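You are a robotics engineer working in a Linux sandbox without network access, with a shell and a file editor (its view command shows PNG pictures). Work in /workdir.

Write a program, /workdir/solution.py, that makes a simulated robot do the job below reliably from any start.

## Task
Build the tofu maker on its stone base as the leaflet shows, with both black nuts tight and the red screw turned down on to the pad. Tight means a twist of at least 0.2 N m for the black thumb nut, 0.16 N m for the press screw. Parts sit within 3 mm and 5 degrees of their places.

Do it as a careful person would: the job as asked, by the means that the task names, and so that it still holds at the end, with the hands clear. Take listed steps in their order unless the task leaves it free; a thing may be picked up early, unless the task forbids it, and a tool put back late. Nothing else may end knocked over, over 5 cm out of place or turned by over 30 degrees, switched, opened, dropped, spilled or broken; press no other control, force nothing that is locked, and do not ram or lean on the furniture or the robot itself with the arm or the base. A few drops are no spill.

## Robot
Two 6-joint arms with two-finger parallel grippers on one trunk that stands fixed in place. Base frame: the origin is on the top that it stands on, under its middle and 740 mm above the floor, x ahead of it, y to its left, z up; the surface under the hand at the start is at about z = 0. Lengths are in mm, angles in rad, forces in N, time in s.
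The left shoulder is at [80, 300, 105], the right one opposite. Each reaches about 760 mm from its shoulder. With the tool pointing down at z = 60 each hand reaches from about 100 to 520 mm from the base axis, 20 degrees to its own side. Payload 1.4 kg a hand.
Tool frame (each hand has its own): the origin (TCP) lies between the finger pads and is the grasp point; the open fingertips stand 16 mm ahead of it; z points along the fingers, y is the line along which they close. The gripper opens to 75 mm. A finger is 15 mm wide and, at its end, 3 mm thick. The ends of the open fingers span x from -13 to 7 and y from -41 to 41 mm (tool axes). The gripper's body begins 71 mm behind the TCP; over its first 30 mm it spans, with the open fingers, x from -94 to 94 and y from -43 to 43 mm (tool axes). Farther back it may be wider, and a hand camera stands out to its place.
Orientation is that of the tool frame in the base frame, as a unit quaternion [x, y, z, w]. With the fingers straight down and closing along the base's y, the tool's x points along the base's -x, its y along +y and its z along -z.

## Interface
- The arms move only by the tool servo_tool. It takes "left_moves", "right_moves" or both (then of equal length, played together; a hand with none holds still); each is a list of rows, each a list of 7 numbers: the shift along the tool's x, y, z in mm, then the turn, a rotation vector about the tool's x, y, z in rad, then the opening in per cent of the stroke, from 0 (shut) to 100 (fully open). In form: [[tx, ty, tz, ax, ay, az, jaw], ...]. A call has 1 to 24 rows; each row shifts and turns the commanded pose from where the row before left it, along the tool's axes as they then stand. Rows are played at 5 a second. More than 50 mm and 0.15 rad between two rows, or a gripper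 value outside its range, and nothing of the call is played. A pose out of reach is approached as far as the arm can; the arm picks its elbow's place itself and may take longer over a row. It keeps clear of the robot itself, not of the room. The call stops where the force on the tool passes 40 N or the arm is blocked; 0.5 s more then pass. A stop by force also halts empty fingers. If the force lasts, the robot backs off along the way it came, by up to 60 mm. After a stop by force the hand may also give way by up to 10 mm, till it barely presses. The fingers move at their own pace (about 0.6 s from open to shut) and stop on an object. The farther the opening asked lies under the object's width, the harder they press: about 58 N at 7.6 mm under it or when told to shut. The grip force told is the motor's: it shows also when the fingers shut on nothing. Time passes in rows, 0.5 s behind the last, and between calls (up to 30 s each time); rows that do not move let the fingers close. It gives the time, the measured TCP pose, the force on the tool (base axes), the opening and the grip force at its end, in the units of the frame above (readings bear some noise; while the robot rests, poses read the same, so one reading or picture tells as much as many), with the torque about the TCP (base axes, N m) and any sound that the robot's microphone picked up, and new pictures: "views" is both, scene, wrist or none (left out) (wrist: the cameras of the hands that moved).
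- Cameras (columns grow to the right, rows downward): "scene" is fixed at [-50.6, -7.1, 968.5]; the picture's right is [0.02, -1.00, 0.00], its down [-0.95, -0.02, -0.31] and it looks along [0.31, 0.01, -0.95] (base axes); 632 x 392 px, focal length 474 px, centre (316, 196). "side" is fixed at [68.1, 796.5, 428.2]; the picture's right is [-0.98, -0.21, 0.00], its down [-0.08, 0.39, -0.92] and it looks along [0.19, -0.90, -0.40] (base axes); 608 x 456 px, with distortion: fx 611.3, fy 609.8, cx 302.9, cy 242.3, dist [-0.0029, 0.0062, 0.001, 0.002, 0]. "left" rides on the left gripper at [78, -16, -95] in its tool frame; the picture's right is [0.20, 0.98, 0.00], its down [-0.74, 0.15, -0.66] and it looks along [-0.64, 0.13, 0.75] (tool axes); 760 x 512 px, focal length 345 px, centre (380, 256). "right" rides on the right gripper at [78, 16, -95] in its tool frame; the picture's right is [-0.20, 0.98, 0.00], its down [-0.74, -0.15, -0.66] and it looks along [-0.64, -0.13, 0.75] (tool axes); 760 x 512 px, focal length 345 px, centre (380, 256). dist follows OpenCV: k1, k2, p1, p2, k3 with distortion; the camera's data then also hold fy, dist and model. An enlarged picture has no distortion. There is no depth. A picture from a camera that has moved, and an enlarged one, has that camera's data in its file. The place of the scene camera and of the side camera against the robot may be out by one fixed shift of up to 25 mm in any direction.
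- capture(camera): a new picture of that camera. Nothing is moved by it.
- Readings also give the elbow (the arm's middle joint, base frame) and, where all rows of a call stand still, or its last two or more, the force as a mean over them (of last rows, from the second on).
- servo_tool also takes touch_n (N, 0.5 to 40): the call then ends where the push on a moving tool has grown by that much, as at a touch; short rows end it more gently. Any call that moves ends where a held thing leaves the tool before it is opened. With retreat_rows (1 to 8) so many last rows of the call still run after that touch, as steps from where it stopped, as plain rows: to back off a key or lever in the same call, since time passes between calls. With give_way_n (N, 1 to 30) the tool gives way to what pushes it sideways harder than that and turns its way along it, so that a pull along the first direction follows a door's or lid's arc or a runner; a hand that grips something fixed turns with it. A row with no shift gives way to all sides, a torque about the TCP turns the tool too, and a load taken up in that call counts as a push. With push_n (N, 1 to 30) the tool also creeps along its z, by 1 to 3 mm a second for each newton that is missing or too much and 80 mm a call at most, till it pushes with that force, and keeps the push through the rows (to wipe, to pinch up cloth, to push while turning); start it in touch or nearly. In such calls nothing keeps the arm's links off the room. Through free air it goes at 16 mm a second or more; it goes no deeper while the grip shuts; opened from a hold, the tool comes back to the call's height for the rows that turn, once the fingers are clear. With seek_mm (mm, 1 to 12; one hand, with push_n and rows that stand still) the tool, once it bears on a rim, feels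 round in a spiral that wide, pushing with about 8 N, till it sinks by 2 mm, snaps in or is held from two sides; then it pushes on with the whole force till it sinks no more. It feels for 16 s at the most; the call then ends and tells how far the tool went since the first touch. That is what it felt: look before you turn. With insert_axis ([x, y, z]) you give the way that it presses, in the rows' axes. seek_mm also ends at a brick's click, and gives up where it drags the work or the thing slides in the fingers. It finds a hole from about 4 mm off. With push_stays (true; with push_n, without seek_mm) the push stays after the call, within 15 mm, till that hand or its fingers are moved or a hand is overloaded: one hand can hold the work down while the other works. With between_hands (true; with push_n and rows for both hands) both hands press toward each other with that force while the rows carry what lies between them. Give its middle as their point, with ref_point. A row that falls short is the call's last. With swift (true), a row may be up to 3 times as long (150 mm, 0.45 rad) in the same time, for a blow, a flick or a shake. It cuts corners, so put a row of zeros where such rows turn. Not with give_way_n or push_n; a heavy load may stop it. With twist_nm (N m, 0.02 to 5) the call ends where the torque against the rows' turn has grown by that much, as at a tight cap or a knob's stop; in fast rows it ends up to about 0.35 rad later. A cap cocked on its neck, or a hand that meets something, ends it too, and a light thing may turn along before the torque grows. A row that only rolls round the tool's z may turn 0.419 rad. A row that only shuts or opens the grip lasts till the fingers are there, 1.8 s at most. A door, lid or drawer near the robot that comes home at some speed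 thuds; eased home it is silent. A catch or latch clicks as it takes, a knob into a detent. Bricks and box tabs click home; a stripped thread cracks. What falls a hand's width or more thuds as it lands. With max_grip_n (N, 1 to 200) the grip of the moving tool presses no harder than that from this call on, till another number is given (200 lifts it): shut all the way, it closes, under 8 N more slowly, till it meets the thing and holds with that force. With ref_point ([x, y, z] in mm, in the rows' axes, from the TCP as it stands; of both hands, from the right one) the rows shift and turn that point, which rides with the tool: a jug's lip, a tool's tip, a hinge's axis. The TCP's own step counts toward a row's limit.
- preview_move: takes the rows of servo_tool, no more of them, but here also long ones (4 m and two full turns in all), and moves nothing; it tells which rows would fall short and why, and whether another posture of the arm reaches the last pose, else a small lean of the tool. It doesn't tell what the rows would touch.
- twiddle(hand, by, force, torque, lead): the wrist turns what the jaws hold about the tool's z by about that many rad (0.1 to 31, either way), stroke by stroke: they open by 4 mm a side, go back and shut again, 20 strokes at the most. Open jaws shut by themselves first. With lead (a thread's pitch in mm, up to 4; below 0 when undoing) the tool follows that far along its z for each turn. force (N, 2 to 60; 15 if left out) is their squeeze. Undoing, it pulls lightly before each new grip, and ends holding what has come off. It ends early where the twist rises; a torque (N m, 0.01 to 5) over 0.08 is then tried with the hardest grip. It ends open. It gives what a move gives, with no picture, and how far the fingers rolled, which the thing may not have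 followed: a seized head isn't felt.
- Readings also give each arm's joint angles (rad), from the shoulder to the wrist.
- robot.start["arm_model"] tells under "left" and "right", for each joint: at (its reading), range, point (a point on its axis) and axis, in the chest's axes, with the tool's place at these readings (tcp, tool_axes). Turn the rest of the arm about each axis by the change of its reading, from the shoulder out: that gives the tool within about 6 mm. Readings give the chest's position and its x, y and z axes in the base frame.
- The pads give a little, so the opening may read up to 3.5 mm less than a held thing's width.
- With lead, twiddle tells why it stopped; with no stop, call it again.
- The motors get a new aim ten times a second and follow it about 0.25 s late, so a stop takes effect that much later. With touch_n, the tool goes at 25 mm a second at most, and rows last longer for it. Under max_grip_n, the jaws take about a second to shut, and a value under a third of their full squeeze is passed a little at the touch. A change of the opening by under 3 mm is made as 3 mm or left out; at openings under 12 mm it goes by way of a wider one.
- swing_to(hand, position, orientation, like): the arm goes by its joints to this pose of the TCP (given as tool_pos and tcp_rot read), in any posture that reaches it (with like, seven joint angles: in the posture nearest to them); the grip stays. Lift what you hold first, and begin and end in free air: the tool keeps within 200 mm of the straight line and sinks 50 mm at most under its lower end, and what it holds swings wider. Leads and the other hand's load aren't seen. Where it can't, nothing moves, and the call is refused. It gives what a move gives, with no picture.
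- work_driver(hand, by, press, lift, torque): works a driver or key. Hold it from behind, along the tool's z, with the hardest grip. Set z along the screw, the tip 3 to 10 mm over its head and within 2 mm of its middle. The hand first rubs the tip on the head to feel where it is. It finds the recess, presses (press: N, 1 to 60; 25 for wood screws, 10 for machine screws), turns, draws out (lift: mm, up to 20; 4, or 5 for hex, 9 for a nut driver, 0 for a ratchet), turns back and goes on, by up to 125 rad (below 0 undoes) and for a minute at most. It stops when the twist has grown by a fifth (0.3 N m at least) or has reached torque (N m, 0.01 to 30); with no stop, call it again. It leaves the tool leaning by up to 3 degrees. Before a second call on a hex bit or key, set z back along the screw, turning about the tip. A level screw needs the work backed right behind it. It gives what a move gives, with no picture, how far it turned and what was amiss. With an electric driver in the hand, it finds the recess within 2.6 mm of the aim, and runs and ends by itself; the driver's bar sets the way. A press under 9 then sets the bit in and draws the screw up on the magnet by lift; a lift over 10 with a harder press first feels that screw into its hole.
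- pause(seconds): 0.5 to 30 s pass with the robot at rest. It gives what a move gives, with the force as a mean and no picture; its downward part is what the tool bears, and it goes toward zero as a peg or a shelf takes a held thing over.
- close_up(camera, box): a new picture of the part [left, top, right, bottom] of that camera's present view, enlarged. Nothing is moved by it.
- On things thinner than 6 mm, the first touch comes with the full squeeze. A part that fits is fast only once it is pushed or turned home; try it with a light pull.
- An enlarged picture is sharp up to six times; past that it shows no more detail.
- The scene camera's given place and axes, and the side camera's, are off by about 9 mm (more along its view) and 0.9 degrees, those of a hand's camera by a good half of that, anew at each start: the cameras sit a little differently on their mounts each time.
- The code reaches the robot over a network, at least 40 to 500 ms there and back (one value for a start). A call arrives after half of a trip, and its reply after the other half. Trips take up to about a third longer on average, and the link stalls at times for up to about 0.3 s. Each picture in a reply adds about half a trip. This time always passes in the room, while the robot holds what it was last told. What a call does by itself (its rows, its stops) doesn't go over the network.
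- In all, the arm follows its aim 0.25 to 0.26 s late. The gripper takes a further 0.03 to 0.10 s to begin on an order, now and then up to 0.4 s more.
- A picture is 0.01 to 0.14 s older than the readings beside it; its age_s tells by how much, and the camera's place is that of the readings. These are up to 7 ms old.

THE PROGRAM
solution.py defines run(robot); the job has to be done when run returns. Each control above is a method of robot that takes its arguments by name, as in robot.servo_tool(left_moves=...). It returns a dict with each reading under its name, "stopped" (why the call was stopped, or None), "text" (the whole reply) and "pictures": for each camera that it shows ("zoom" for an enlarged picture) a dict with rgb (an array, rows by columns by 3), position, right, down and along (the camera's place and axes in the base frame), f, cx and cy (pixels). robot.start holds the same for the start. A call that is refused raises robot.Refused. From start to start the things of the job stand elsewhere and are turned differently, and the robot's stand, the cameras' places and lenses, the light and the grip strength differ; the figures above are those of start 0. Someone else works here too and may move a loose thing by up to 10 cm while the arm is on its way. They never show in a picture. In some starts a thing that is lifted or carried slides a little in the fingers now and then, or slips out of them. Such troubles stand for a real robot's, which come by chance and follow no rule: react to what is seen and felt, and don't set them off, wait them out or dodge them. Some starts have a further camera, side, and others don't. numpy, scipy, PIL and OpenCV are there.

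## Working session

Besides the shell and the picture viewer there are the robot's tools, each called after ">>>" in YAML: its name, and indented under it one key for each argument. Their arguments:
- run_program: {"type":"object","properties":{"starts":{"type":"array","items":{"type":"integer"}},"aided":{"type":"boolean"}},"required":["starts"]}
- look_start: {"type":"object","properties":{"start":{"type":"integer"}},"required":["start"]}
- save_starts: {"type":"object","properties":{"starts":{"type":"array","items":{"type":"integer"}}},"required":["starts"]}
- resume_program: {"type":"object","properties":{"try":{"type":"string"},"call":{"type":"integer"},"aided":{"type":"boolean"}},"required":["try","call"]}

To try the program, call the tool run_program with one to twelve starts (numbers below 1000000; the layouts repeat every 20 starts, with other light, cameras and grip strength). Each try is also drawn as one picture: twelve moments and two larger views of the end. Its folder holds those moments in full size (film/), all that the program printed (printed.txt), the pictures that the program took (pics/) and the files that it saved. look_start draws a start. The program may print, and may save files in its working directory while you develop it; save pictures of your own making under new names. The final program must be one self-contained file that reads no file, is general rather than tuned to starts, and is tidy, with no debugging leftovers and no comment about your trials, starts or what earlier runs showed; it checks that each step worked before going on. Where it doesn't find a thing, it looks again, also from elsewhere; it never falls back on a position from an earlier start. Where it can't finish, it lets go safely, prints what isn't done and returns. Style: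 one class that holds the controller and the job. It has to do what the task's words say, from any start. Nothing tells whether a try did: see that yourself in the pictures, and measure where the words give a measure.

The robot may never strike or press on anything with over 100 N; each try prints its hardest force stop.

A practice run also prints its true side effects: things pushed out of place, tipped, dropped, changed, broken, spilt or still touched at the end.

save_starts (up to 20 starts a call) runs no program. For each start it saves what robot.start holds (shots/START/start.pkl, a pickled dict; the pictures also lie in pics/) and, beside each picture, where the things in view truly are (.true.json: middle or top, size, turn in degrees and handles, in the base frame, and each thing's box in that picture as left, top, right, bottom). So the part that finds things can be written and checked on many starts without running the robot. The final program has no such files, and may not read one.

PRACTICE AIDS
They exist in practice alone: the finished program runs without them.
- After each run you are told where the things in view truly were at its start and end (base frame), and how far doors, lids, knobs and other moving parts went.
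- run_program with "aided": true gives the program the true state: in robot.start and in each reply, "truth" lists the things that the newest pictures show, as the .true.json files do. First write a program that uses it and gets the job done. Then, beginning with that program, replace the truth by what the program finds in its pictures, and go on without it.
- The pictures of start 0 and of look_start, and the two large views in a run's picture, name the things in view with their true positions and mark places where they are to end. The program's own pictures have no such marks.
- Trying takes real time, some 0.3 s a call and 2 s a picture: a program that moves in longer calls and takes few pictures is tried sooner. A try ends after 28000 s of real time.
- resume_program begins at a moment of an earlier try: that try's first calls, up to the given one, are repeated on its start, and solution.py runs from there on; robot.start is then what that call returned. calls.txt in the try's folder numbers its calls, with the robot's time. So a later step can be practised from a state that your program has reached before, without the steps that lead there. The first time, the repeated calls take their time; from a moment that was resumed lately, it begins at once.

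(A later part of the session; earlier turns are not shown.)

>>> run_program:
  starts: [1,13]
  aided: true

```text
start 1: the program ran to its end; ended at 153 s after 186 calls; force stops 0; side effects: none; picture: runs/008_start1/film.png
truly, at the start (base frame, mm): tofu maker base middle [331.0, 126.0, 88.0], turned -90.0 degrees; drain plate middle [260.0, -80.0, 6.0], turned -102.0 degrees; long mould wall middle [324.0, -277.0, 40.0], turned -2.0 degrees; short mould wall middle [327.0, -189.0, 40.0], turned -2.0 degrees; long mould wall middle [323.0, -321.0, 40.0], turned -2.0 degrees; short mould wall middle [325.0, -233.0, 40.0], turned -2.0 degrees; pressing board middle [185.0, 210.0, 20.0], turned -74.0 degrees; pressure pad middle [181.0, -17.0, 8.0], turned -82.0 degrees; cross beam middle [449.0, 133.0, 10.0], turned -89.0 degrees; black thumb nut middle [405.0, -52.0, 8.0], turned -109.0 degrees; black thumb nut middle [456.0, -91.0, 8.0], turned -97.0 degrees; press screw middle [365.0, 339.0, 41.0], turned -98.0 degrees; screw stand middle [365.0, 339.0, 16.0], turned -98.0 degrees; drying rack middle [325.0, -255.0, 10.0], turned -2.0 degrees; green leaf glass middle [305.0, 460.0, 38.0], turned -90.0 degrees; amber tea flask middle [210.0, 460.0, 33.0], turned -90.0 degrees
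truly, at the end (base frame, mm): tofu maker base middle [331.0, 126.0, 88.0], turned -90.0 degrees; drain plate middle [260.0, -80.0, 6.0], turned -102.0 degrees; long mould wall middle [324.0, -277.0, 40.0], turned -2.0 degrees; short mould wall middle [327.0, -189.0, 40.0], turned -2.0 degrees; long mould wall middle [323.0, -321.0, 40.0], turned -2.0 degrees; short mould wall middle [325.0, -233.0, 40.0], turned -2.0 degrees; pressing board middle [185.0, 210.0, 20.0], turned -74.0 degrees; pressure pad middle [181.0, -17.0, 8.0], turned -82.0 degrees; cross beam middle [449.0, 133.0, 10.0], turned -89.0 degrees; black thumb nut middle [405.0, -52.0, 8.0], turned -109.0 degrees; black thumb nut middle [456.0, -91.0, 8.0], turned -97.0 degrees; press screw middle [365.0, 339.0, 41.0], turned -98.0 degrees; screw stand middle [365.0, 339.0, 16.0], turned -98.0 degrees; drying rack middle [325.0, -255.0, 10.0], turned -2.0 degrees; green leaf glass middle [305.0, 460.0, 38.0], turned -90.0 degrees; amber tea flask middle [210.0, 460.0, 33.0], turned -90.0 degrees
2  0.24] F [-0.7, 0.2, -1.2] None
124.9 left cmd [300. 140. 140.] err [ 1.5  -0.3   0.5   0.22 -0.62  0.24] F [1.4, -1.2, 0.9] None
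126.0 left cmd [302. 140. 140.] err [ 0.2   0.4   0.5   0.22 -0.5   0.24] F [-1.6, -0.7, -1.1] None
127.1 left cmd [304. 140. 140.] err [-1.2   2.    0.4   0.33 -0.5   0.24] F [-3.7, 1.8, -2.6] None
128.2 left cmd [306. 140. 140.] err [-1.7   1.3   0.    0.33 -0.5   0.24] F [-2.6, 1.2, -1.4] None
129.3 left cmd [304. 140. 140.] err [ 0.3   1.3   0.1   0.33 -0.5   0.24] F [-0.8, 0.7, -0.8] None
130.5 left cmd [302. 140. 140.] err [ 1.7   0.4   0.2   0.34 -0.62  0.13] F [3.5, -2.3, 3.5] None
131.6 left cmd [300. 140. 140.] err [ 2.7   0.9  -1.    0.46 -0.27  0.02] F [1.6, -2.3, 1.8] None
132.7 left cmd [298. 140. 140.] err [ 2.6   1.8  -1.8   0.46 -0.04 -0.09] F [2.4, -1.6, 1.1] None
133.8 left cmd [296. 140. 140.] err [ 3.1   2.4  -1.8   0.46 -0.04  0.02] F [3.0, -1.8, 1.8] None
134.9 left cmd [294. 140. 140.] err [ 2.3   2.3  -1.    0.57 -0.16  0.02] F [3.2, -1.0, 1.3] None
136.4 left cmd [296. 140. 140.] err [ 0.4   2.3  -1.1   0.46 -0.16  0.02] F [0.9, -0.2, -0.2] None
137.5 left cmd [298. 140. 140.] err [-1.3   2.7  -1.1   0.46 -0.16  0.02] F [-1.2, 0.8, -2.0] None
138.7 left cmd [300. 140. 140.] err [-1.8   2.5   0.    0.33 -0.39  0.24] F [-1.8, 1.2, -0.9] None
140.0 left cmd [300. 140. 142.] err [-0.9   1.8   0.3   0.22 -0.62  0.12] F [-2.8, 1.6, -1.7] None
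141.1 left cmd [300. 140. 144.] err [ 0.1   1.8   0.7   0.1  -0.84  0.23] F [-3.7, 2.5, -1.7] None
142.2 left cmd [300. 140. 146.] err [-0.7   1.8  -1.    0.1  -0.73  0.23] F [-2.5, 1.2, -2.6] None
143.3 left cmd [300. 140. 144.] err [-0.5   2.    1.    0.1  -0.73  0.23] F [-2.0, 0.6, -1.0] None
144.4 left cmd [300. 140. 142.] err [-0.5   1.8   2.9   0.1  -0.73  0.23] F [-0.7, -0.9, 0.8] None
145.6 left cmd [300. 140. 140.] err [-0.8   1.7   3.    0.22 -0.62  0.24] F [1.4, -0.1, 1.6] None
146.7 left cmd [300. 140. 138.] err [-0.7   1.8   3.3   0.22 -0.62  0.24] F [0.4, -1.0, 1.6] None
147.8 left cmd [300. 140. 136.] err [-0.7   1.7   3.9   0.22 -0.62  0.12] F [0.6, -1.3, 1.8] None
148.9 left cmd [300. 140. 134.] err [-0.1   1.4   3.5   0.1  -0.73  0.23] F [1.1, -1.2, 1.1] None
150.0 left cmd [300. 140. 136.] err [ 0.    1.6   1.6   0.1  -0.73  0.23] F [-1.0, 1.7, -1.4] None
151.1 left cmd [300. 140. 138.] err [-0.1   1.9  -0.3   0.22 -0.62  0.24] F [-2.2, 1.2, -2.6] None
152.3 left cmd [300. 140. 140.] err [-0.1   2.1  -1.1   0.1  -0.62  0.23] F [-1.3, 1.2, -2.1] None

start 13: the program ran to its end; ended at 208 s after 186 calls; force stops 0; side effects: none; picture: runs/008_start13/film.png
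truly, at the start (base frame, mm): tofu maker base middle [341.0, 151.0, 88.0], turned -88.0 degrees; drain plate middle [289.0, -79.0, 6.0], turned -73.0 degrees; long mould wall middle [263.0, -266.0, 40.0], turned -2.0 degrees; short mould wall middle [266.0, -178.0, 40.0], turned -2.0 degrees; long mould wall middle [261.0, -310.0, 40.0], turned -2.0 degrees; short mould wall middle [264.0, -222.0, 40.0], turned -2.0 degrees; pressing board middle [165.0, 113.0, 20.0], turned -118.0 degrees; pressure pad middle [197.0, -28.0, 8.0], turned -67.0 degrees; cross beam middle [451.0, 73.0, 10.0], turned -91.0 degrees; black thumb nut middle [367.0, -32.0, 8.0], turned -107.0 degrees; black thumb nut middle [405.0, -139.0, 8.0], turned -69.0 degrees; press screw middle [380.0, 359.0, 41.0], turned -108.0 degrees; screw stand middle [380.0, 359.0, 16.0], turned -108.0 degrees; drying rack middle [263.0, -244.0, 10.0], turned -2.0 degrees; green leaf glass middle [305.0, 460.0, 38.0], turned -90.0 degrees; amber tea flask middle [210.0, 460.0, 33.0], turned -90.0 degrees
truly, at the end (base frame, mm): tofu maker base middle [341.0, 151.0, 88.0], turned -88.0 degrees; drain plate middle [289.0, -79.0, 6.0], turned -73.0 degrees; long mould wall middle [263.0, -266.0, 40.0], turned -2.0 degrees; short mould wall middle [266.0, -178.0, 40.0], turned -2.0 degrees; long mould wall middle [261.0, -310.0, 40.0], turned -2.0 degrees; short mould wall middle [264.0, -222.0, 40.0], turned -2.0 degrees; pressing board middle [165.0, 113.0, 20.0], turned -118.0 degrees; pressure pad middle [197.0, -28.0, 8.0], turned -67.0 degrees; cross beam middle [451.0, 73.0, 10.0], turned -91.0 degrees; black thumb nut middle [367.0, -32.0, 8.0], turned -107.0 degrees; black thumb nut middle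 [405.0, -139.0, 8.0], turned -69.0 degrees; press screw middle [380.0, 359.0, 41.0], turned -108.0 degrees; screw stand middle [380.0, 359.0, 16.0], turned -108.0 degrees; drying rack middle [263.0, -244.0, 10.0], turned -2.0 degrees; green leaf glass middle [305.0, 460.0, 38.0], turned -90.0 degrees; tofu maker leaflet middle [604.0, -25.0, 133.0], turned -91.0 degrees
   0.46] F [-0.6, -0.1, 0.4] None
165.7 left cmd [300. 140. 140.] err [ 1.1  -0.6   1.3   0.09 -0.5   0.46] F [-0.1, -1.1, -0.3] None
167.4 left cmd [302. 140. 140.] err [-0.2   0.1   1.3   0.09 -0.39  0.46] F [-0.9, -1.0, 0.0] None
169.1 left cmd [304. 140. 140.] err [-1.7   1.4   1.2   0.09 -0.39  0.46] F [-2.2, 0.8, -0.4] None
170.8 left cmd [306. 140. 140.] err [-2.2   0.8   0.7   0.21 -0.39  0.47] F [-3.8, 0.4, -2.3] None
172.6 left cmd [304. 140. 140.] err [-0.2   0.7   0.8   0.09 -0.39  0.46] F [-1.5, 0.6, -0.5] None
174.3 left cmd [302. 140. 140.] err [ 1.6   0.7   0.9   0.09 -0.39  0.46] F [2.8, -2.7, 1.5] None
176.0 left cmd [300. 140. 140.] err [ 2.3   0.7   0.1   0.21 -0.16  0.35] F [2.7, -2.1, 0.5] None
177.7 left cmd [298. 140. 140.] err [ 2.8   1.3  -0.5   0.33 -0.16  0.24] F [3.2, -0.8, 1.5] None
179.4 left cmd [296. 140. 140.] err [ 2.7   2.   -0.8   0.33 -0.04  0.24] F [2.6, -1.4, 0.8] None
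181.1 left cmd [294. 140. 140.] err [ 3.3   2.   -0.2   0.33 -0.04  0.36] F [3.9, -2.1, 1.7] None
182.8 left cmd [296. 140. 140.] err [ 1.4   2.1  -0.3   0.33 -0.04  0.36] F [0.3, -0.2, 0.4] None
184.6 left cmd [298. 140. 140.] err [-0.4   2.3  -0.4   0.32  0.07  0.47] F [-1.4, 0.0, -1.2] None
186.3 left cmd [300. 140. 140.] err [-1.8   2.7  -0.3   0.32 -0.04  0.47] F [-2.6, 1.3, -2.2] None
188.0 left cmd [300. 140. 142.] err [-0.7   2.4  -0.4   0.09 -0.27  0.46] F [-2.3, 0.8, -2.8] None
189.7 left cmd [300. 140. 144.] err [-0.1   1.6   0.   -0.02 -0.5   0.46] F [-2.1, 1.1, -1.2] None
191.4 left cmd [300. 140. 146.] err [-0.3   1.7   0.5  -0.02 -0.5   0.46] F [-2.3, 0.8, -2.3] None
193.1 left cmd [300. 140. 144.] err [-0.2   1.1   2.3  -0.01 -0.5   0.34] F [-3.6, 2.9, -1.9] None
194.8 left cmd [300. 140. 142.] err [ 0.5   1.3   3.8  -0.13 -0.73  0.45] F [-0.3, -1.2, 1.3] None
196.6 left cmd [300. 140. 140.] err [ 0.3   1.2   4.3  -0.13 -0.62  0.45] F [1.3, -1.2, 2.0] None
198.3 left cmd [300. 140. 138.] err [ 0.7   0.9   4.2  -0.13 -0.73  0.45] F [1.1, -0.5, 1.6] None
200.0 left cmd [300. 140. 136.] err [ 0.6   1.1   4.   -0.13 -0.62  0.45] F [0.3, -0.4, 1.0] None
201.7 left cmd [300. 140. 134.] err [ 0.4   1.    3.4  -0.02 -0.5   0.46] F [0.9, -1.0, 1.1] None
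203.4 left cmd [300. 140. 136.] err [ 0.5   1.4   1.6  -0.02 -0.5   0.46] F [0.1, -0.8, -0.7] None
205.2 left cmd [300. 140. 138.] err [ 0.1   1.7  -0.4  -0.02 -0.39  0.46] F [-1.1, 2.1, -1.4] None
206.9 left cmd [300. 140. 140.] err [-0.2   1.    0.   -0.01 -0.5   0.34] F [0.4, -0.2, -0.5] None
```

```bash
cd /workdir && ls -la . src tmp runs && wc -l src/*
```

```text
.:
total 40
drwxr-xr-x  8 agent agent 4096 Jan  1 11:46 .
drwxr-xr-x 22 root  root  4096 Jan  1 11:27 ..
drwxr-xr-x  2 agent agent 4096 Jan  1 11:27 pics
drwxr-xr-x 10 agent agent 4096 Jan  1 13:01 runs
drwxr-xr-x 42 agent agent 4096 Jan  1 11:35 shots
-rw-r--r--  1 agent agent 3831 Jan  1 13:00 solution.py
drwxr-xr-x  2 agent agent 4096 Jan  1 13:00 src
drwxr-xr-x  3 agent agent 4096 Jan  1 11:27 start0
drwxr-xr-x  3 agent agent 4096 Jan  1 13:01 tmp

runs:
total 40
drwxr-xr-x 10 agent agent 4096 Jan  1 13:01 .
drwxr-xr-x  8 agent agent 4096 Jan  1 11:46 ..
drwxr-xr-x  3 agent agent 4096 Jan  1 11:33 002_start19
drwxr-xr-x  4 agent agent 4096 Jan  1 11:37 004_start6
drwxr-xr-x  4 agent agent 4096 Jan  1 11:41 005_start6
drwxr-xr-x  4 agent agent 4096 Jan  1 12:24 006_start0
drwxr-xr-x  4 agent agent 4096 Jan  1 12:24 006_start4
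drwxr-xr-x  4 agent agent 4096 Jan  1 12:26 007_start8
drwxr-xr-x  4 agent agent 4096 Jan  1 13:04 008_start1
drwxr-xr-x  4 agent agent 4096 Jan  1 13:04 008_start13

src:
total 44
drwxr-xr-x 2 agent agent 4096 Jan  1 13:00 .
drwxr-xr-x 8 agent agent 4096 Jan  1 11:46 ..
-rw-r--r-- 1 agent agent 1669 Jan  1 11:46 a_math.py
-rw-r--r-- 1 agent agent 4817 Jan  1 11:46 b_shape.py
-rw-r--r-- 1 agent agent 5659 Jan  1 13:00 c_parts.py
-rw-r--r-- 1 agent agent 9780 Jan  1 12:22 d_fit.py
-rw-r--r-- 1 agent agent 2580 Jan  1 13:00 e_arm.py

tmp:
total 41560
drwxr-xr-x 3 agent agent     4096 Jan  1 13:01 .
drwxr-xr-x 8 agent agent     4096 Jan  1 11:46 ..
-rw-r--r-- 1 agent agent     1444 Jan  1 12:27 D.pkl
drwxr-xr-x 2 agent agent     4096 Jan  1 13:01 __pycache__
-rw-r--r-- 1 agent agent  1824540 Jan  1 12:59 a.png
-rw-r--r-- 1 agent agent  2950726 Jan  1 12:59 b.png
-rw-r--r-- 1 agent agent     2129 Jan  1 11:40 base0.py
-rw-r--r-- 1 agent agent     1209 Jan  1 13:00 dev.py
-rw-r--r-- 1 agent agent     3875 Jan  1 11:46 dims0.py
-rw-r--r-- 1 agent agent     3089 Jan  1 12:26 dims1.py
-rw-r--r-- 1 agent agent     1602 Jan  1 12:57 fing0.py
-rw-r--r-- 1 agent agent     3901 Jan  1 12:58 fing1.py
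-rw-r--r-- 1 agent agent 37714298 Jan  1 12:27 ims.pkl
-rw-r--r-- 1 agent agent     2669 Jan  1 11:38 kin.py
-rw-r--r-- 1 agent agent     2079 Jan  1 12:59 knob.py
-rw-r--r-- 1 agent agent      905 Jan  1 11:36 lst.py
-rw-r--r-- 1 agent agent      622 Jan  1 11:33 mont.py
-rw-r--r-- 1 agent agent      777 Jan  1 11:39 r2.py
   77 src/a_math.py
   99 src/b_shape.py
  138 src/c_parts.py
  190 src/d_fit.py
   62 src/e_arm.py
  566 total
```

```bash
cd /workdir && cat src/a_math.py src/b_shape.py src/c_parts.py
```

```text
from types import SimpleNamespace

import cv2
import numpy as np
from scipy.spatial import ConvexHull
from scipy.spatial.transform import Rotation

X, Y, Z = np.eye(3)
DEG = np.pi / 180


# ---------------------------------------------------------------- rigid motions

def unit(v):
    v = np.asarray(v, float)
    return v / np.maximum(np.linalg.norm(v, axis=-1, keepdims=True), 1e-12)


def dot(a, b):
    return np.einsum("...i,...i->...", a, b)


def turn(vector):
    return cv2.Rodrigues(np.asarray(vector, float))[0]


def turn_vector(matrix):
    return Rotation.from_matrix(matrix).as_rotvec()


def pose(place=(0, 0, 0), axes=None):
    T = np.eye(4)
    T[:3, 3] = place
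    if axes is not None:
        T[:3, :3] = axes
    return T


def flat_pose(x, y, z=0.0, yaw=0.0):
    return pose((x, y, z), turn(Z * yaw))


def inverse(T):
    return pose(-T[:3, :3].T @ T[:3, 3], T[:3, :3].T)


def apply(T, points):
    return np.asarray(points, float) @ T[:3, :3].T + T[:3, 3]


def nudged(T, step):
    """T after a shift and a turn along its own axes."""
    return T @ pose(step[:3], turn(step[3:]))


def between(A, B):
    """The shift and turn, along A's axes, that lead from A to B."""
    D = inverse(A) @ B
    return np.r_[D[:3, 3], turn_vector(D[:3, :3])]


def shifted(T, shift):
    return pose(T[:3, 3] + shift, T[:3, :3])


def yaw_of(T):
    return np.arctan2(T[1, 0], T[0, 0])


def wrap(angle, period=2 * np.pi):
    return (angle + period / 2) % period - period / 2


def spread(*sigmas):
    """A pose covariance from three sigmas in mm and three in degrees."""
    return np.diag((np.array(sigmas, float) * [1, 1, 1, DEG, DEG, DEG]) ** 2)


# ---------------------------------------------------------------- shapes
# A shape is a list of short edge pieces, which are matched with the pictures,
# and a list of convex solids, which hide what lies behind them.

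CONVEX, CONCAVE, TUBE = range(3)
PIECE_MM = 4.0


def new_shape():
    return SimpleNamespace(rows=[], solids=[], corners=[], edges=0)


def add_pieces(shape, points, tangents, face_a, face_b, length, radius, kind, weight):
    n = len(points)
    vectors = [np.broadcast_to(v, (n, 3)) for v in (points, tangents, face_a, face_b)]
    numbers = np.tile([length, radius, kind, weight, shape.edges], (n, 1))
    shape.rows.append(np.hstack(vectors + [numbers]))
    shape.edges += 1


def add_line(shape, start, end, face_a, face_b, radius=0.0, kind=CONVEX, weight=1.0):
    start, end = np.array(start, float), np.array(end, float)
    along = unit(end - start)
    length = np.linalg.norm(end - start) - 2 * (0.5 if kind == TUBE else radius + 0.3)
    n = max(1, round(length / PIECE_MM))
    offsets = ((np.arange(n) + 0.5) / n - 0.5) * length
    add_pieces(shape, (start + end) / 2 + offsets[:, None] * along, along, unit(face_a), unit(face_b),
               length / n, radius, kind, weight)


def add_rim(shape, centre, size, face_a, face_b, radius=0.0, kind=CONVEX, weight=1.0):
    """A level circle; its two faces are given as (outward, upward)."""
    n = int(np.clip(round(size * 2), 8, 24))
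    angles = (np.arange(n) + 0.5) * 2 * np.pi / n
    out = np.c_[np.cos(angles), np.sin(angles), np.zeros(n)]
    a, b = (unit(out * face[0] + Z * face[1]) for face in (face_a, face_b))
    add_pieces(shape, centre + out * size, np.cross(Z, out), a, b, 2 * np.pi * size / n, radius, kind, weight)


def add_solid(shape, corners):
    corners = np.array(corners, float)
    shape.solids.append(np.unique(ConvexHull(corners).equations.round(6), axis=0))
    shape.corners.append(corners)


def box_corners(low, high):
    return np.array([(x, y, z) for x in (low[0], high[0]) for y in (low[1], high[1]) for z in (low[2], high[2])], float)


def add_prism(shape, outline, axes, span, radius=0.0, weight=1.0):
    """The edges of a counter-clockwise outline, drawn out along the third axis."""
    u, v, w = axes
    corners = [u * a + v * b for a, b in outline]
    sides = [unit(corners[(i + 1) % len(corners)] - c) for i, c in enumerate(corners)]
    normals = [u * (side @ v) - v * (side @ u) for side in sides]
    for i, corner in enumerate(corners):
        following = corners[(i + 1) % len(corners)]
        for level, face in zip(span, (-w, w)):
            add_line(shape, corner + w * level, following + w * level, normals[i], face, radius, weight=weight)
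        convex = sides[i] @ normals[i - 1] < 0
        add_line(shape, corner + w * span[0], corner + w * span[1], normals[i - 1], normals[i],
                 radius if convex else 0.0, CONVEX if convex else CONCAVE, weight)


def add_box(shape, centre, size, radius=0.0, weight=1.0):
    """A box that stands on the given centre of its underside."""
    low = np.array(centre, float) - [size[0] / 2, size[1] / 2, 0]
    high = low + size
    outline = [(low[0], low[1]), (high[0], low[1]), (high[0], high[1]), (low[0], high[1])]
    add_prism(shape, outline, (X, Y, Z), (low[2], high[2]), radius, weight)
    add_solid(shape, box_corners(low, high))


def add_turned(shape, foot, profile, radius=0.0, weight=1.0):
    """An upright turned part, from its (radius, height) profile, bottom first."""
    foot = np.array(foot, float)
    faces = [(0, -1)] + [unit([b[1] - a[1], a[0] - b[0]]) for a, b in zip(profile, profile[1:])] + [(0, 1)]
    for i, (size, height) in enumerate(profile):
        add_rim(shape, foot + Z * height, size, faces[i], faces[i + 1], radius, weight=weight)
    for (size, low), (next_size, high) in zip(profile, profile[1:]):
        if size == next_size:
            for side in (X, -X):
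                add_line(shape, foot + Z * low, foot + Z * high, side, side, size, TUBE, weight)
    angles = np.arange(12) * np.pi / 6
    add_solid(shape, [foot + (size * np.cos(a), size * np.sin(a), height) for size, height in profile for a in angles])


def add_hole(shape, centre, size, up=1, weight=1.0):
    add_rim(shape, np.array(centre, float), size, (0, up), (-1, 0), weight=weight)


def finished(shape):
    rows = np.vstack(shape.rows) if shape.rows else np.zeros((0, 17))
    balls = [(c.mean(0), np.linalg.norm(c - c.mean(0), axis=1).max()) for c in shape.corners]
    return SimpleNamespace(point=rows[:, 0:3], tangent=rows[:, 3:6], face_a=rows[:, 6:9], face_b=rows[:, 9:12],
                           length=rows[:, 12], radius=rows[:, 13], kind=rows[:, 14], weight=rows[:, 15],
                           edge=rows[:, 16].astype(int), solids=shape.solids, corners=shape.corners, balls=balls)


# ---------------------------------------------------------------- the kit and the gripper
# Each part's frame lies in the middle of its underside, x along its length.

SLAB_TOP, POST_X, SHOULDER, POST_TOP = 32.0, 108.0, 142.0, 176.0
LONG_WALL_Y, SHORT_WALL_X, WALL_HEIGHT = 37.0, 61.0, 60.0
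FINGER_TIP = 16.0


def base_shape():
    s = new_shape()
    add_box(s, (0, 0, 0), (250, 130, SLAB_TOP), 3.0, 0.7)
    for side in (-1, 1):
        add_turned(s, (side * POST_X, 0, 0), [(7.5, SLAB_TOP), (7.5, SHOULDER)])
        add_turned(s, (side * POST_X, 0, 0), [(4, SHOULDER), (4, POST_TOP - 1), (3, POST_TOP)])
        add_turned(s, (side * 30, 0, SLAB_TOP), [(4, 0), (4, 7.5), (2.5, 9)])
        add_box(s, (0, side * 46.7, SLAB_TOP), (90, 5, 7.3), 1.0, 0.6)
        for end in (-1, 1):
            add_box(s, (end * 89, side * LONG_WALL_Y, SLAB_TOP), (5, 20, 7.3), 1.0, 0.6)
    return finished(s)


def plate_shape():
    s = new_shape()
    add_box(s, (0, 0, 0), (108, 60, 12), 0.6)
    for side in (-1, 1):
        add_hole(s, (side * 30, 0, 12), 4.8)
        for k in range(-3, 4):
            add_hole(s, (k * 15, side * 18, 12), 1.8)
    return finished(s)


def wall_shape(length, notch_x, notches_up):
    end, inner, outer, top, floor = length / 2, notch_x - 6.5, notch_x + 6.5, WALL_HEIGHT, 29.5
    half = [(end, 0), (end, top), (outer, top), (outer, floor), (inner, floor), (inner, top)]
    ring = half + [(-x, z) for x, z in half[::-1]]
    blocks = [(-end, end, 0, floor), (-inner, inner, floor, top), (outer, end, floor, top), (-end, -outer, floor, top)]
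    if not notches_up:
        ring = [(x, top - z) for x, z in ring[::-1]]
        blocks = [(a, b, top - high, top - low) for a, b, low, high in blocks]
    s = new_shape()
    add_prism(s, ring, (X, Z, Y), (-6, 6), 0.6)
    for a, b, low, high in blocks:
        add_solid(s, box_corners((a, -6, low), (b, 6, high)))
    return finished(s)


def board_shape():
    s = new_shape()
    add_box(s, (0, 0, 0), (107, 59, 12), 2.0)
    add_box(s, (0, 0, 12), (148, 22, 20), 2.0)
    add_turned(s, (0, 0, 32), [(4, 0), (4, 6.5), (2.5, 8)])
    return finished(s)


def pad_shape():
    s = new_shape()
    add_turned(s, (0, 0, 0), [(14, 0), (14, 14.5), (12.5, 16)])
    return finished(s)


def beam_shape():
    s = new_shape()
    add_box(s, (0, 0, 0), (246, 30, 20))
    for x, size in ((-POST_X, 4.6), (0, 5.3), (POST_X, 4.6)):
        add_hole(s, (x, 0, 20), size, weight=2.0)
    return finished(s)


def nut_shape():
    s = new_shape()
    add_turned(s, (0, 0, 0), [(9, 0), (9, 4)], weight=0.5)
    add_turned(s, (0, 0, 0), [(12.8, 4), (12.8, 16)])
    add_hole(s, (0, 0, 16), 4.2)
    return finished(s)


def screw_shape():
    s = new_shape()
    add_turned(s, (0, 0, 0), [(4.7, 0), (4.7, 52)], weight=0.7)
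    angles = (np.arange(48) + 0.5) * np.pi / 24
    size, rate = 19.25 + 2.6 * np.cos(6 * angles), -15.6 * np.sin(6 * angles)
    out = np.c_[np.cos(angles), np.sin(angles), np.zeros(48)]
    tangent = unit(out * rate[:, None] + np.cross(Z, out) * size[:, None])
    for height, face, radius in ((52, -Z, 0.5), (70, Z, 1.0)):
        add_pieces(s, out * size[:, None] + Z * height, tangent, np.cross(tangent, Z), face, 2.9, radius, CONVEX, 1.0)
    for lobe in range(6):
        axes = turn(Z * lobe * np.pi / 3)
        for side in (X, -X):
            add_line(s, axes @ (17.6, 0, 52), axes @ (17.6, 0, 69), side, side, 4.25, TUBE)
        lump = [(0, -8), (0, 8), (14, -8), (14, 8), (21.5, -1.5), (21.5, 1.5)]
        add_solid(s, [axes @ (x, y, z) for x, y in lump for z in (52, 70)])
    return finished(s)


def block_shape(size):
    s = new_shape()
    add_box(s, (0, 0, 0), size)
    return finished(s)


def hull_shape(*hulls):
    s = new_shape()
    for corners in hulls:
        add_solid(s, corners)
    return finished(s)


def finger_shape(side):
    """A finger with its pad in the plane y = 0."""
    s = new_shape()
    flip = np.array([1, side, 1])
    tip_in, tip_out, tip_back = (7, 0, FINGER_TIP), (7, 2.8, FINGER_TIP), (-5.6, 0, FINGER_TIP)
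    knee, root_out, root_in, heel = (7.2, 7.5, -11), (7.1, 19.8, -40), (13.7, 2.8, -40), (-45.2, 1.8, -30)
    for start, end, faces in ((tip_in, root_in, (X, -Y)), (tip_out, knee, (X, Y)), (knee, root_out, (X, Y)),
                              (tip_in, tip_out, (X, Z)), (tip_in, tip_back, (-Y, Z)), (tip_back, heel, (-Y, Z - X))):
        start, end = flip * start, flip * end
        along = unit(end - start)
        add_line(s, start, end, *(flip * face - along * (flip * face @ along) for face in faces))
    levels = [(16, -6, 7, 0, 3), (-11, -29, 8, 0, 7.5), (-34, -50, 10, 1, 18), (-50, -76, 12, 1, 26), (-71, -94, 14, 1, 33)]
    for pair in zip(levels, levels[1:]):
        add_solid(s, [flip * (x, y, z) for z, back, front, inner, outer in pair
                      for x in (back, front) for y in (inner, outer)])
    return finished(s)


def palm_shape(side):
    """The gripper's body and its camera; side is the sign of the camera's y."""
    angles = np.arange(8) * np.pi / 4
    motor = [(-44 + 32 * np.cos(a), 32 * np.sin(a), z) for a in angles for z in (-90, -190)]
    return hull_shape(box_corners((-94, -43, -92), (7, 43, -71)), box_corners((-90, -17, -112), (-70, 17, -90)), motor)


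SHAPES = {"base": base_shape(), "plate": plate_shape(), "board": board_shape(), "pad": pad_shape(),
          "long wall": wall_shape(170, SHORT_WALL_X, True), "short wall": wall_shape(120, LONG_WALL_Y, False),
          "beam": beam_shape(), "nut": nut_shape(), "screw": screw_shape(), "stand": block_shape((50, 50, 32)),
          "rack": hull_shape(box_corners((-30, -84, 0), (30, 84, 20)))}
```

```bash
cd /workdir && cat src/d_fit.py src/e_arm.py
```

```text
# ---------------------------------------------------------------- fitting shapes to pictures

def new_frame(local, parent=None, cov=None, shape=None, name="", margin=0.0):
    """A rigid frame; cov is how uncertain its pose in its parent is."""
    return SimpleNamespace(local=local, parent=parent, cov=cov, shape=shape, name=name, margin=margin)


def chain(frame):
    return [] if frame is None else chain(frame.parent) + [frame]


def world(frame):
    return frame.local if frame.parent is None else world(frame.parent) @ frame.local


def camera_pose(picture):
    axes = np.c_[picture["right"], picture["down"], picture["along"]]
    return pose(picture["position"], Rotation.from_matrix(axes).as_matrix())


def new_view(picture, frame):
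    rgb = np.ascontiguousarray(picture["rgb"])
    f, cx, cy = picture["f"], picture["cx"] - 0.5, picture["cy"] - 0.5
    if "dist" in picture:
        lens = np.array([[f, 0, cx], [0, picture.get("fy", f), cy], [0, 0, 1]])
        rgb = cv2.undistort(rgb, lens, np.array(picture["dist"], float), None,
                            np.array([[f, 0, cx], [0, f, cy], [0, 0, 1]]))
    smooth = cv2.GaussianBlur(rgb.astype(np.float32), (0, 0), 0.6)
    slopes = [cv2.Scharr(smooth, cv2.CV_32F, *way, scale=1 / 32) for way in ((1, 0), (0, 1))]
    return SimpleNamespace(rgb=rgb, smooth=smooth, slopes=slopes, f=f, centre=np.array([cx, cy]),
                           size=np.array(rgb.shape[1::-1]), frame=frame)


def project(view, points):
    """The pixels of points that are given in the camera's frame."""
    return view.centre + view.f * points[..., :2] / np.maximum(points[..., 2:], 1.0)


def pixels_of(view, points):
    return project(view, apply(inverse(world(view.frame)), points))


def sample(image, pixels):
    flat = pixels.reshape(len(pixels), -1, 2).astype(np.float32)
    values = cv2.remap(image, flat, None, cv2.INTER_LINEAR, borderMode=cv2.BORDER_REPLICATE)
    return values.reshape(pixels.shape[:-1] + image.shape[2:])


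def hidden(points, eye, blockers, own=None):
    """Which of the points (world frame) lie behind a solid as seen from the eye."""
    out = np.zeros(len(points), bool)
    for body in blockers:
        back = inverse(world(body))
        start = apply(back, points)
        ray = apply(back, eye) - start
        squared = dot(ray, ray)
        grown = -0.3 if body is own else body.margin - 0.3
        for planes, (centre, size) in zip(body.shape.solids, body.shape.balls):
            nearest = start + ray * np.clip(dot(centre - start, ray) / squared, 0, 1)[:, None] - centre
            near = np.flatnonzero(~out & (dot(nearest, nearest) < (size + 2 * abs(grown)) ** 2))
            if len(near):
                height = start[near] @ planes[:, :3].T + planes[:, 3] - grown
                rate = ray[near] @ planes[:, :3].T
                crossing = -height / np.where(np.abs(rate) < 1e-9, 1e-9, rate)
                enters = np.where(rate <= -1e-9, crossing, 0).max(1)
                leaves = np.where(rate > -1e-9, crossing, 1).min(1)
                out[near] = np.maximum(enters, 0) < np.minimum(leaves, 1)
    return out


def outline(view, body, blockers):
    """The edge pieces of a body that a view should show, and how they lie in it."""
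    s = body.shape
    T, camera = world(body), world(view.frame)
    toward = unit(apply(inverse(T), camera[:3, 3]) - s.point)
    front_a, front_b = dot(s.face_a, toward), dot(s.face_b, toward)
    middle = unit(s.face_a + s.face_b)
    across = unit(np.cross(s.tangent, toward))
    tube = s.kind == TUBE
    crease = ~tube & (front_a > 0) & (front_b > 0)
    limb = tube | (s.kind == CONVEX) & ((front_a > 0) != (front_b > 0))
    across *= np.where(tube, middle[:, 0], np.where(dot(across, middle) < 0, -1, 1))[:, None]
    inset = np.where(tube, 0, s.radius / (1 + dot(s.face_a, s.face_b)))[:, None] * (s.face_a + s.face_b)
    local = s.point - inset + s.radius[:, None] * np.where(crease[:, None], middle, across)
    to_camera = inverse(camera) @ T
    points = apply(to_camera, local)
    pixel = project(view, points)
    run = project(view, points + s.tangent @ to_camera[:3, :3].T * 0.1) - pixel
    length = np.linalg.norm(run, axis=1) * 10 * s.length
    keep = np.flatnonzero((crease | limb) & (points[:, 2] > 15) & (length > 0.5)
                          & (pixel > 3).all(1) & (pixel < view.size - 4).all(1))
    surface = np.where(tube[:, None], local, s.point)
    keep = keep[~hidden(apply(T, surface[keep]), camera[:3, 3], blockers, body)]
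    along = unit(run[keep])
    normal = along[:, ::-1] * [1, -1]
    outward = project(view, points[keep] + across[keep] @ to_camera[:3, :3].T * 0.1) - pixel[keep]
    normal *= np.where(dot(normal, outward) < 0, -1, 1)[:, None]
    blur_mm = np.where(crease, 0.15 + 0.5 * s.radius, 0.12)[keep]
    return SimpleNamespace(view=view, body=body, index=keep, local=local[keep], pixel=pixel[keep], along=along,
                           normal=normal, length=length[keep], limb=limb[keep],
                           sigma=np.hypot(0.3, blur_mm * view.f / points[keep, 2]),
                           weight=(s.weight * np.where(crease, 0.5, 1) * np.minimum(length / 5, 1))[keep])


def find_edges(seen, reach):
    """Adds to each piece the strongest image edges within reach along its normal."""
    steps = np.arange(-reach - 1, reach + 2, dtype=float)
    sideways = np.array([-0.36, -0.12, 0.12, 0.36]) * np.minimum(seen.length, 14)[:, None]
    spots = (seen.pixel[:, None, None] + steps[:, None, None] * seen.normal[:, None, None]
             + sideways[:, None, :, None] * seen.along[:, None, None])
    gx, gy = (sample(slope, spots).mean(2) for slope in seen.view.slopes)
    level = sample(seen.view.smooth, spots[:, :, 1]).mean(2)
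    nx, ny = seen.normal[:, 0, None, None], seen.normal[:, 1, None, None]
    rise, drift = gx * nx + gy * ny, gx * ny - gy * nx
    slope = np.sqrt(dot(rise, rise))
    strength = np.sqrt(np.maximum(slope ** 2 - 3 * dot(drift, drift), 0)) / (level + 40)
    before, here, after = slope[:, :-2], slope[:, 1:-1], slope[:, 2:]
    strength = np.where((here > before) & (here >= after), strength[:, 1:-1], 0)
    offset = steps[1:-1] + np.clip(0.5 * (before - after) / np.minimum(before + after - 2 * here, -1e-6), -0.5, 0.5)
    best = np.argsort(-strength, axis=1)[:, :6]
    strength = np.take_along_axis(strength, best, 1)
    seen.offset = np.take_along_axis(offset, best, 1)
    seen.strength = strength ** 2 / (strength ** 2 + 0.07 ** 2) * (strength > 0.02)


def sensitivity(seen, frames):
    """How far each piece moves along its normal (px) for small motions of the frames."""
    camera = world(seen.view.frame)
    points = apply(world(seen.body), seen.local)
    local = apply(inverse(camera), points)
    pull = np.c_[seen.normal, -dot(seen.normal, local[:, :2]) / local[:, 2]] * (seen.view.f / local[:, 2:])
    pull = pull @ camera[:3, :3].T
    rows = np.zeros((len(points), 6 * len(frames)))
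    body_chain, camera_chain = ({id(f) for f in chain(end)} for end in (seen.body, seen.view.frame))
    for i, frame in enumerate(frames):
        sign = (id(frame) in body_chain) - (id(frame) in camera_chain)
        if sign:
            T = world(frame)
            rows[:, 6 * i:6 * i + 3] = sign * pull @ T[:3, :3]
            rows[:, 6 * i + 3:6 * i + 6] = sign * np.cross(points - T[:3, 3], pull) @ T[:3, :3]
    return rows


def look_for(views, bodies, blockers, reach):
    found = [outline(view, body, blockers) for view in views for body in bodies]
    found = [seen for seen in found if len(seen.index)]
    for seen in found:
        find_edges(seen, reach)
    return found


def support(found):
    """How much of the expected edge length lies on image edges: (share, amount)."""
    hits = total = 0.0
    for seen in found:
        close = np.exp(-0.5 * (seen.offset / (seen.sigma[:, None] + 0.5)) ** 2)
        hits += seen.weight @ (np.sqrt(seen.strength) * close).max(1)
        total += seen.weight.sum()
    return hits / max(total, 1e-6), hits


def fit(views, bodies, blockers, frames, slack=(4, 2, 1, 0.3), priors=None):
    """Moves the frames so that the bodies' edges meet the pictures' edges; gives each frame's new covariance."""
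    priors = priors or [frame.local for frame in frames]
    prior_weight = np.zeros((6 * len(frames),) * 2)
    for i, frame in enumerate(frames):
        prior_weight[6 * i:6 * i + 6, 6 * i:6 * i + 6] = np.linalg.inv(frame.cov)
    hessian = prior_weight
    for play in slack:
        found = look_for(views, bodies, blockers, int(2.5 * play) + 3)
        if not found:
            break
        rows = np.vstack([sensitivity(seen, frames) for seen in found])
        offset, strength, sigma, weight = (np.concatenate([getattr(seen, key) for seen in found])
                                           for key in ("offset", "strength", "sigma", "weight"))
        home = np.concatenate([between(frame.local, prior) for frame, prior in zip(frames, priors)])
        step = np.zeros(rows.shape[1])
        for shrink in (1.0, 1.0, 0.85, 0.85, 0.7, 0.6):
            width = np.hypot(sigma + 0.2, play * shrink)[:, None]
            odds = strength * np.exp(-0.5 * ((offset - (rows @ step)[:, None]) / width) ** 2)
            total = odds.sum(1) + 1e-9
            trust = 0.15 * weight * total / (total + 0.1) / (sigma ** 2 + (0.25 * play) ** 2)
            hessian = rows.T @ (rows * trust[:, None]) + prior_weight
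            step = np.linalg.solve(hessian, rows.T @ (trust * dot(odds, offset) / total) + prior_weight @ home)
        for i, frame in enumerate(frames):
            frame.local = nudged(frame.local, step[6 * i:6 * i + 6])
    cov = np.linalg.inv(hessian)
    return [cov[6 * i:6 * i + 6, 6 * i:6 * i + 6] for i in range(len(frames))]


# ---------------------------------------------------------------- arm kinematics

JOINTS = [0, 1, 3, 4, 5, 6]


def new_linkage(start, hand):
    model = start["arm_model"][hand]
    chest = pose(start["chest position"], Rotation.from_matrix(np.array(start["chest axes"]).T).as_matrix())
    tool = pose(model["tcp"], Rotation.from_matrix(np.array(model["tool_axes"]).T).as_matrix())
    return SimpleNamespace(at=np.array(model["at"])[JOINTS], range=np.array(model["range"])[JOINTS],
                           point=apply(chest, np.array(model["point"])[JOINTS]), tool=chest @ tool,
                           axis=unit(np.array(model["axis"])[JOINTS] @ chest[:3, :3].T))


def forward(linkage, angles):
    """The tool's pose, and a point and the direction of each joint's axis."""
    T, points, axes = np.eye(4), [], []
    for point, axis, change in zip(linkage.point, linkage.axis, angles - linkage.at):
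        points.append(T[:3, :3] @ point + T[:3, 3])
        axes.append(T[:3, :3] @ axis)
        R = turn(axis * change)
        T = T @ pose(point - R @ point, R)
    return T @ linkage.tool, np.array(points), np.array(axes)


def gap(A, B):
    """The shift and the turn, along the base's axes, that lead from A to B."""
    return np.r_[B[:3, 3] - A[:3, 3], turn_vector(B[:3, :3] @ A[:3, :3].T)]


def jacobian(T, points, axes):
    return np.vstack([np.cross(axes, T[:3, 3] - points).T, axes.T])


def solve_joints(linkage, goal, angles, margin=0.0):
    """The joint angles nearest to the given ones that reach the goal, or None."""
    scale = np.array([1, 1, 1, 200, 200, 200])
    for _ in range(30):
        T, points, axes = forward(linkage, angles)
        miss = gap(T, goal) * scale
        if np.abs(miss).max() < 0.05:
            inside = (angles > linkage.range[:, 0] + margin).all() and (angles < linkage.range[:, 1] - margin).all()
            return angles if inside else None
        J = jacobian(T, points, axes) * scale[:, None]
        step = np.linalg.solve(J.T @ J + 10 * np.eye(6), J.T @ miss)
        angles = angles + step * min(1, 0.4 / np.abs(step).max())
    return None


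def hand_pose(place, heading, lean=0.0):
    """Fingers down, the hand camera looking toward the heading, the fingers leaning that way (both in rad)."""
    return pose(place, turn(Z * heading) @ turn(-Y * lean) @ np.diag([-1.0, 1, -1]))


def read_pose(reply, hand):
    return pose(reply[hand + "_tool_pos"], Rotation.from_quat(reply[hand + "_tcp_rot"]).as_matrix())


def read_joints(reply, hand):
    return np.array(reply[hand + "_joint angles"])[JOINTS]
```

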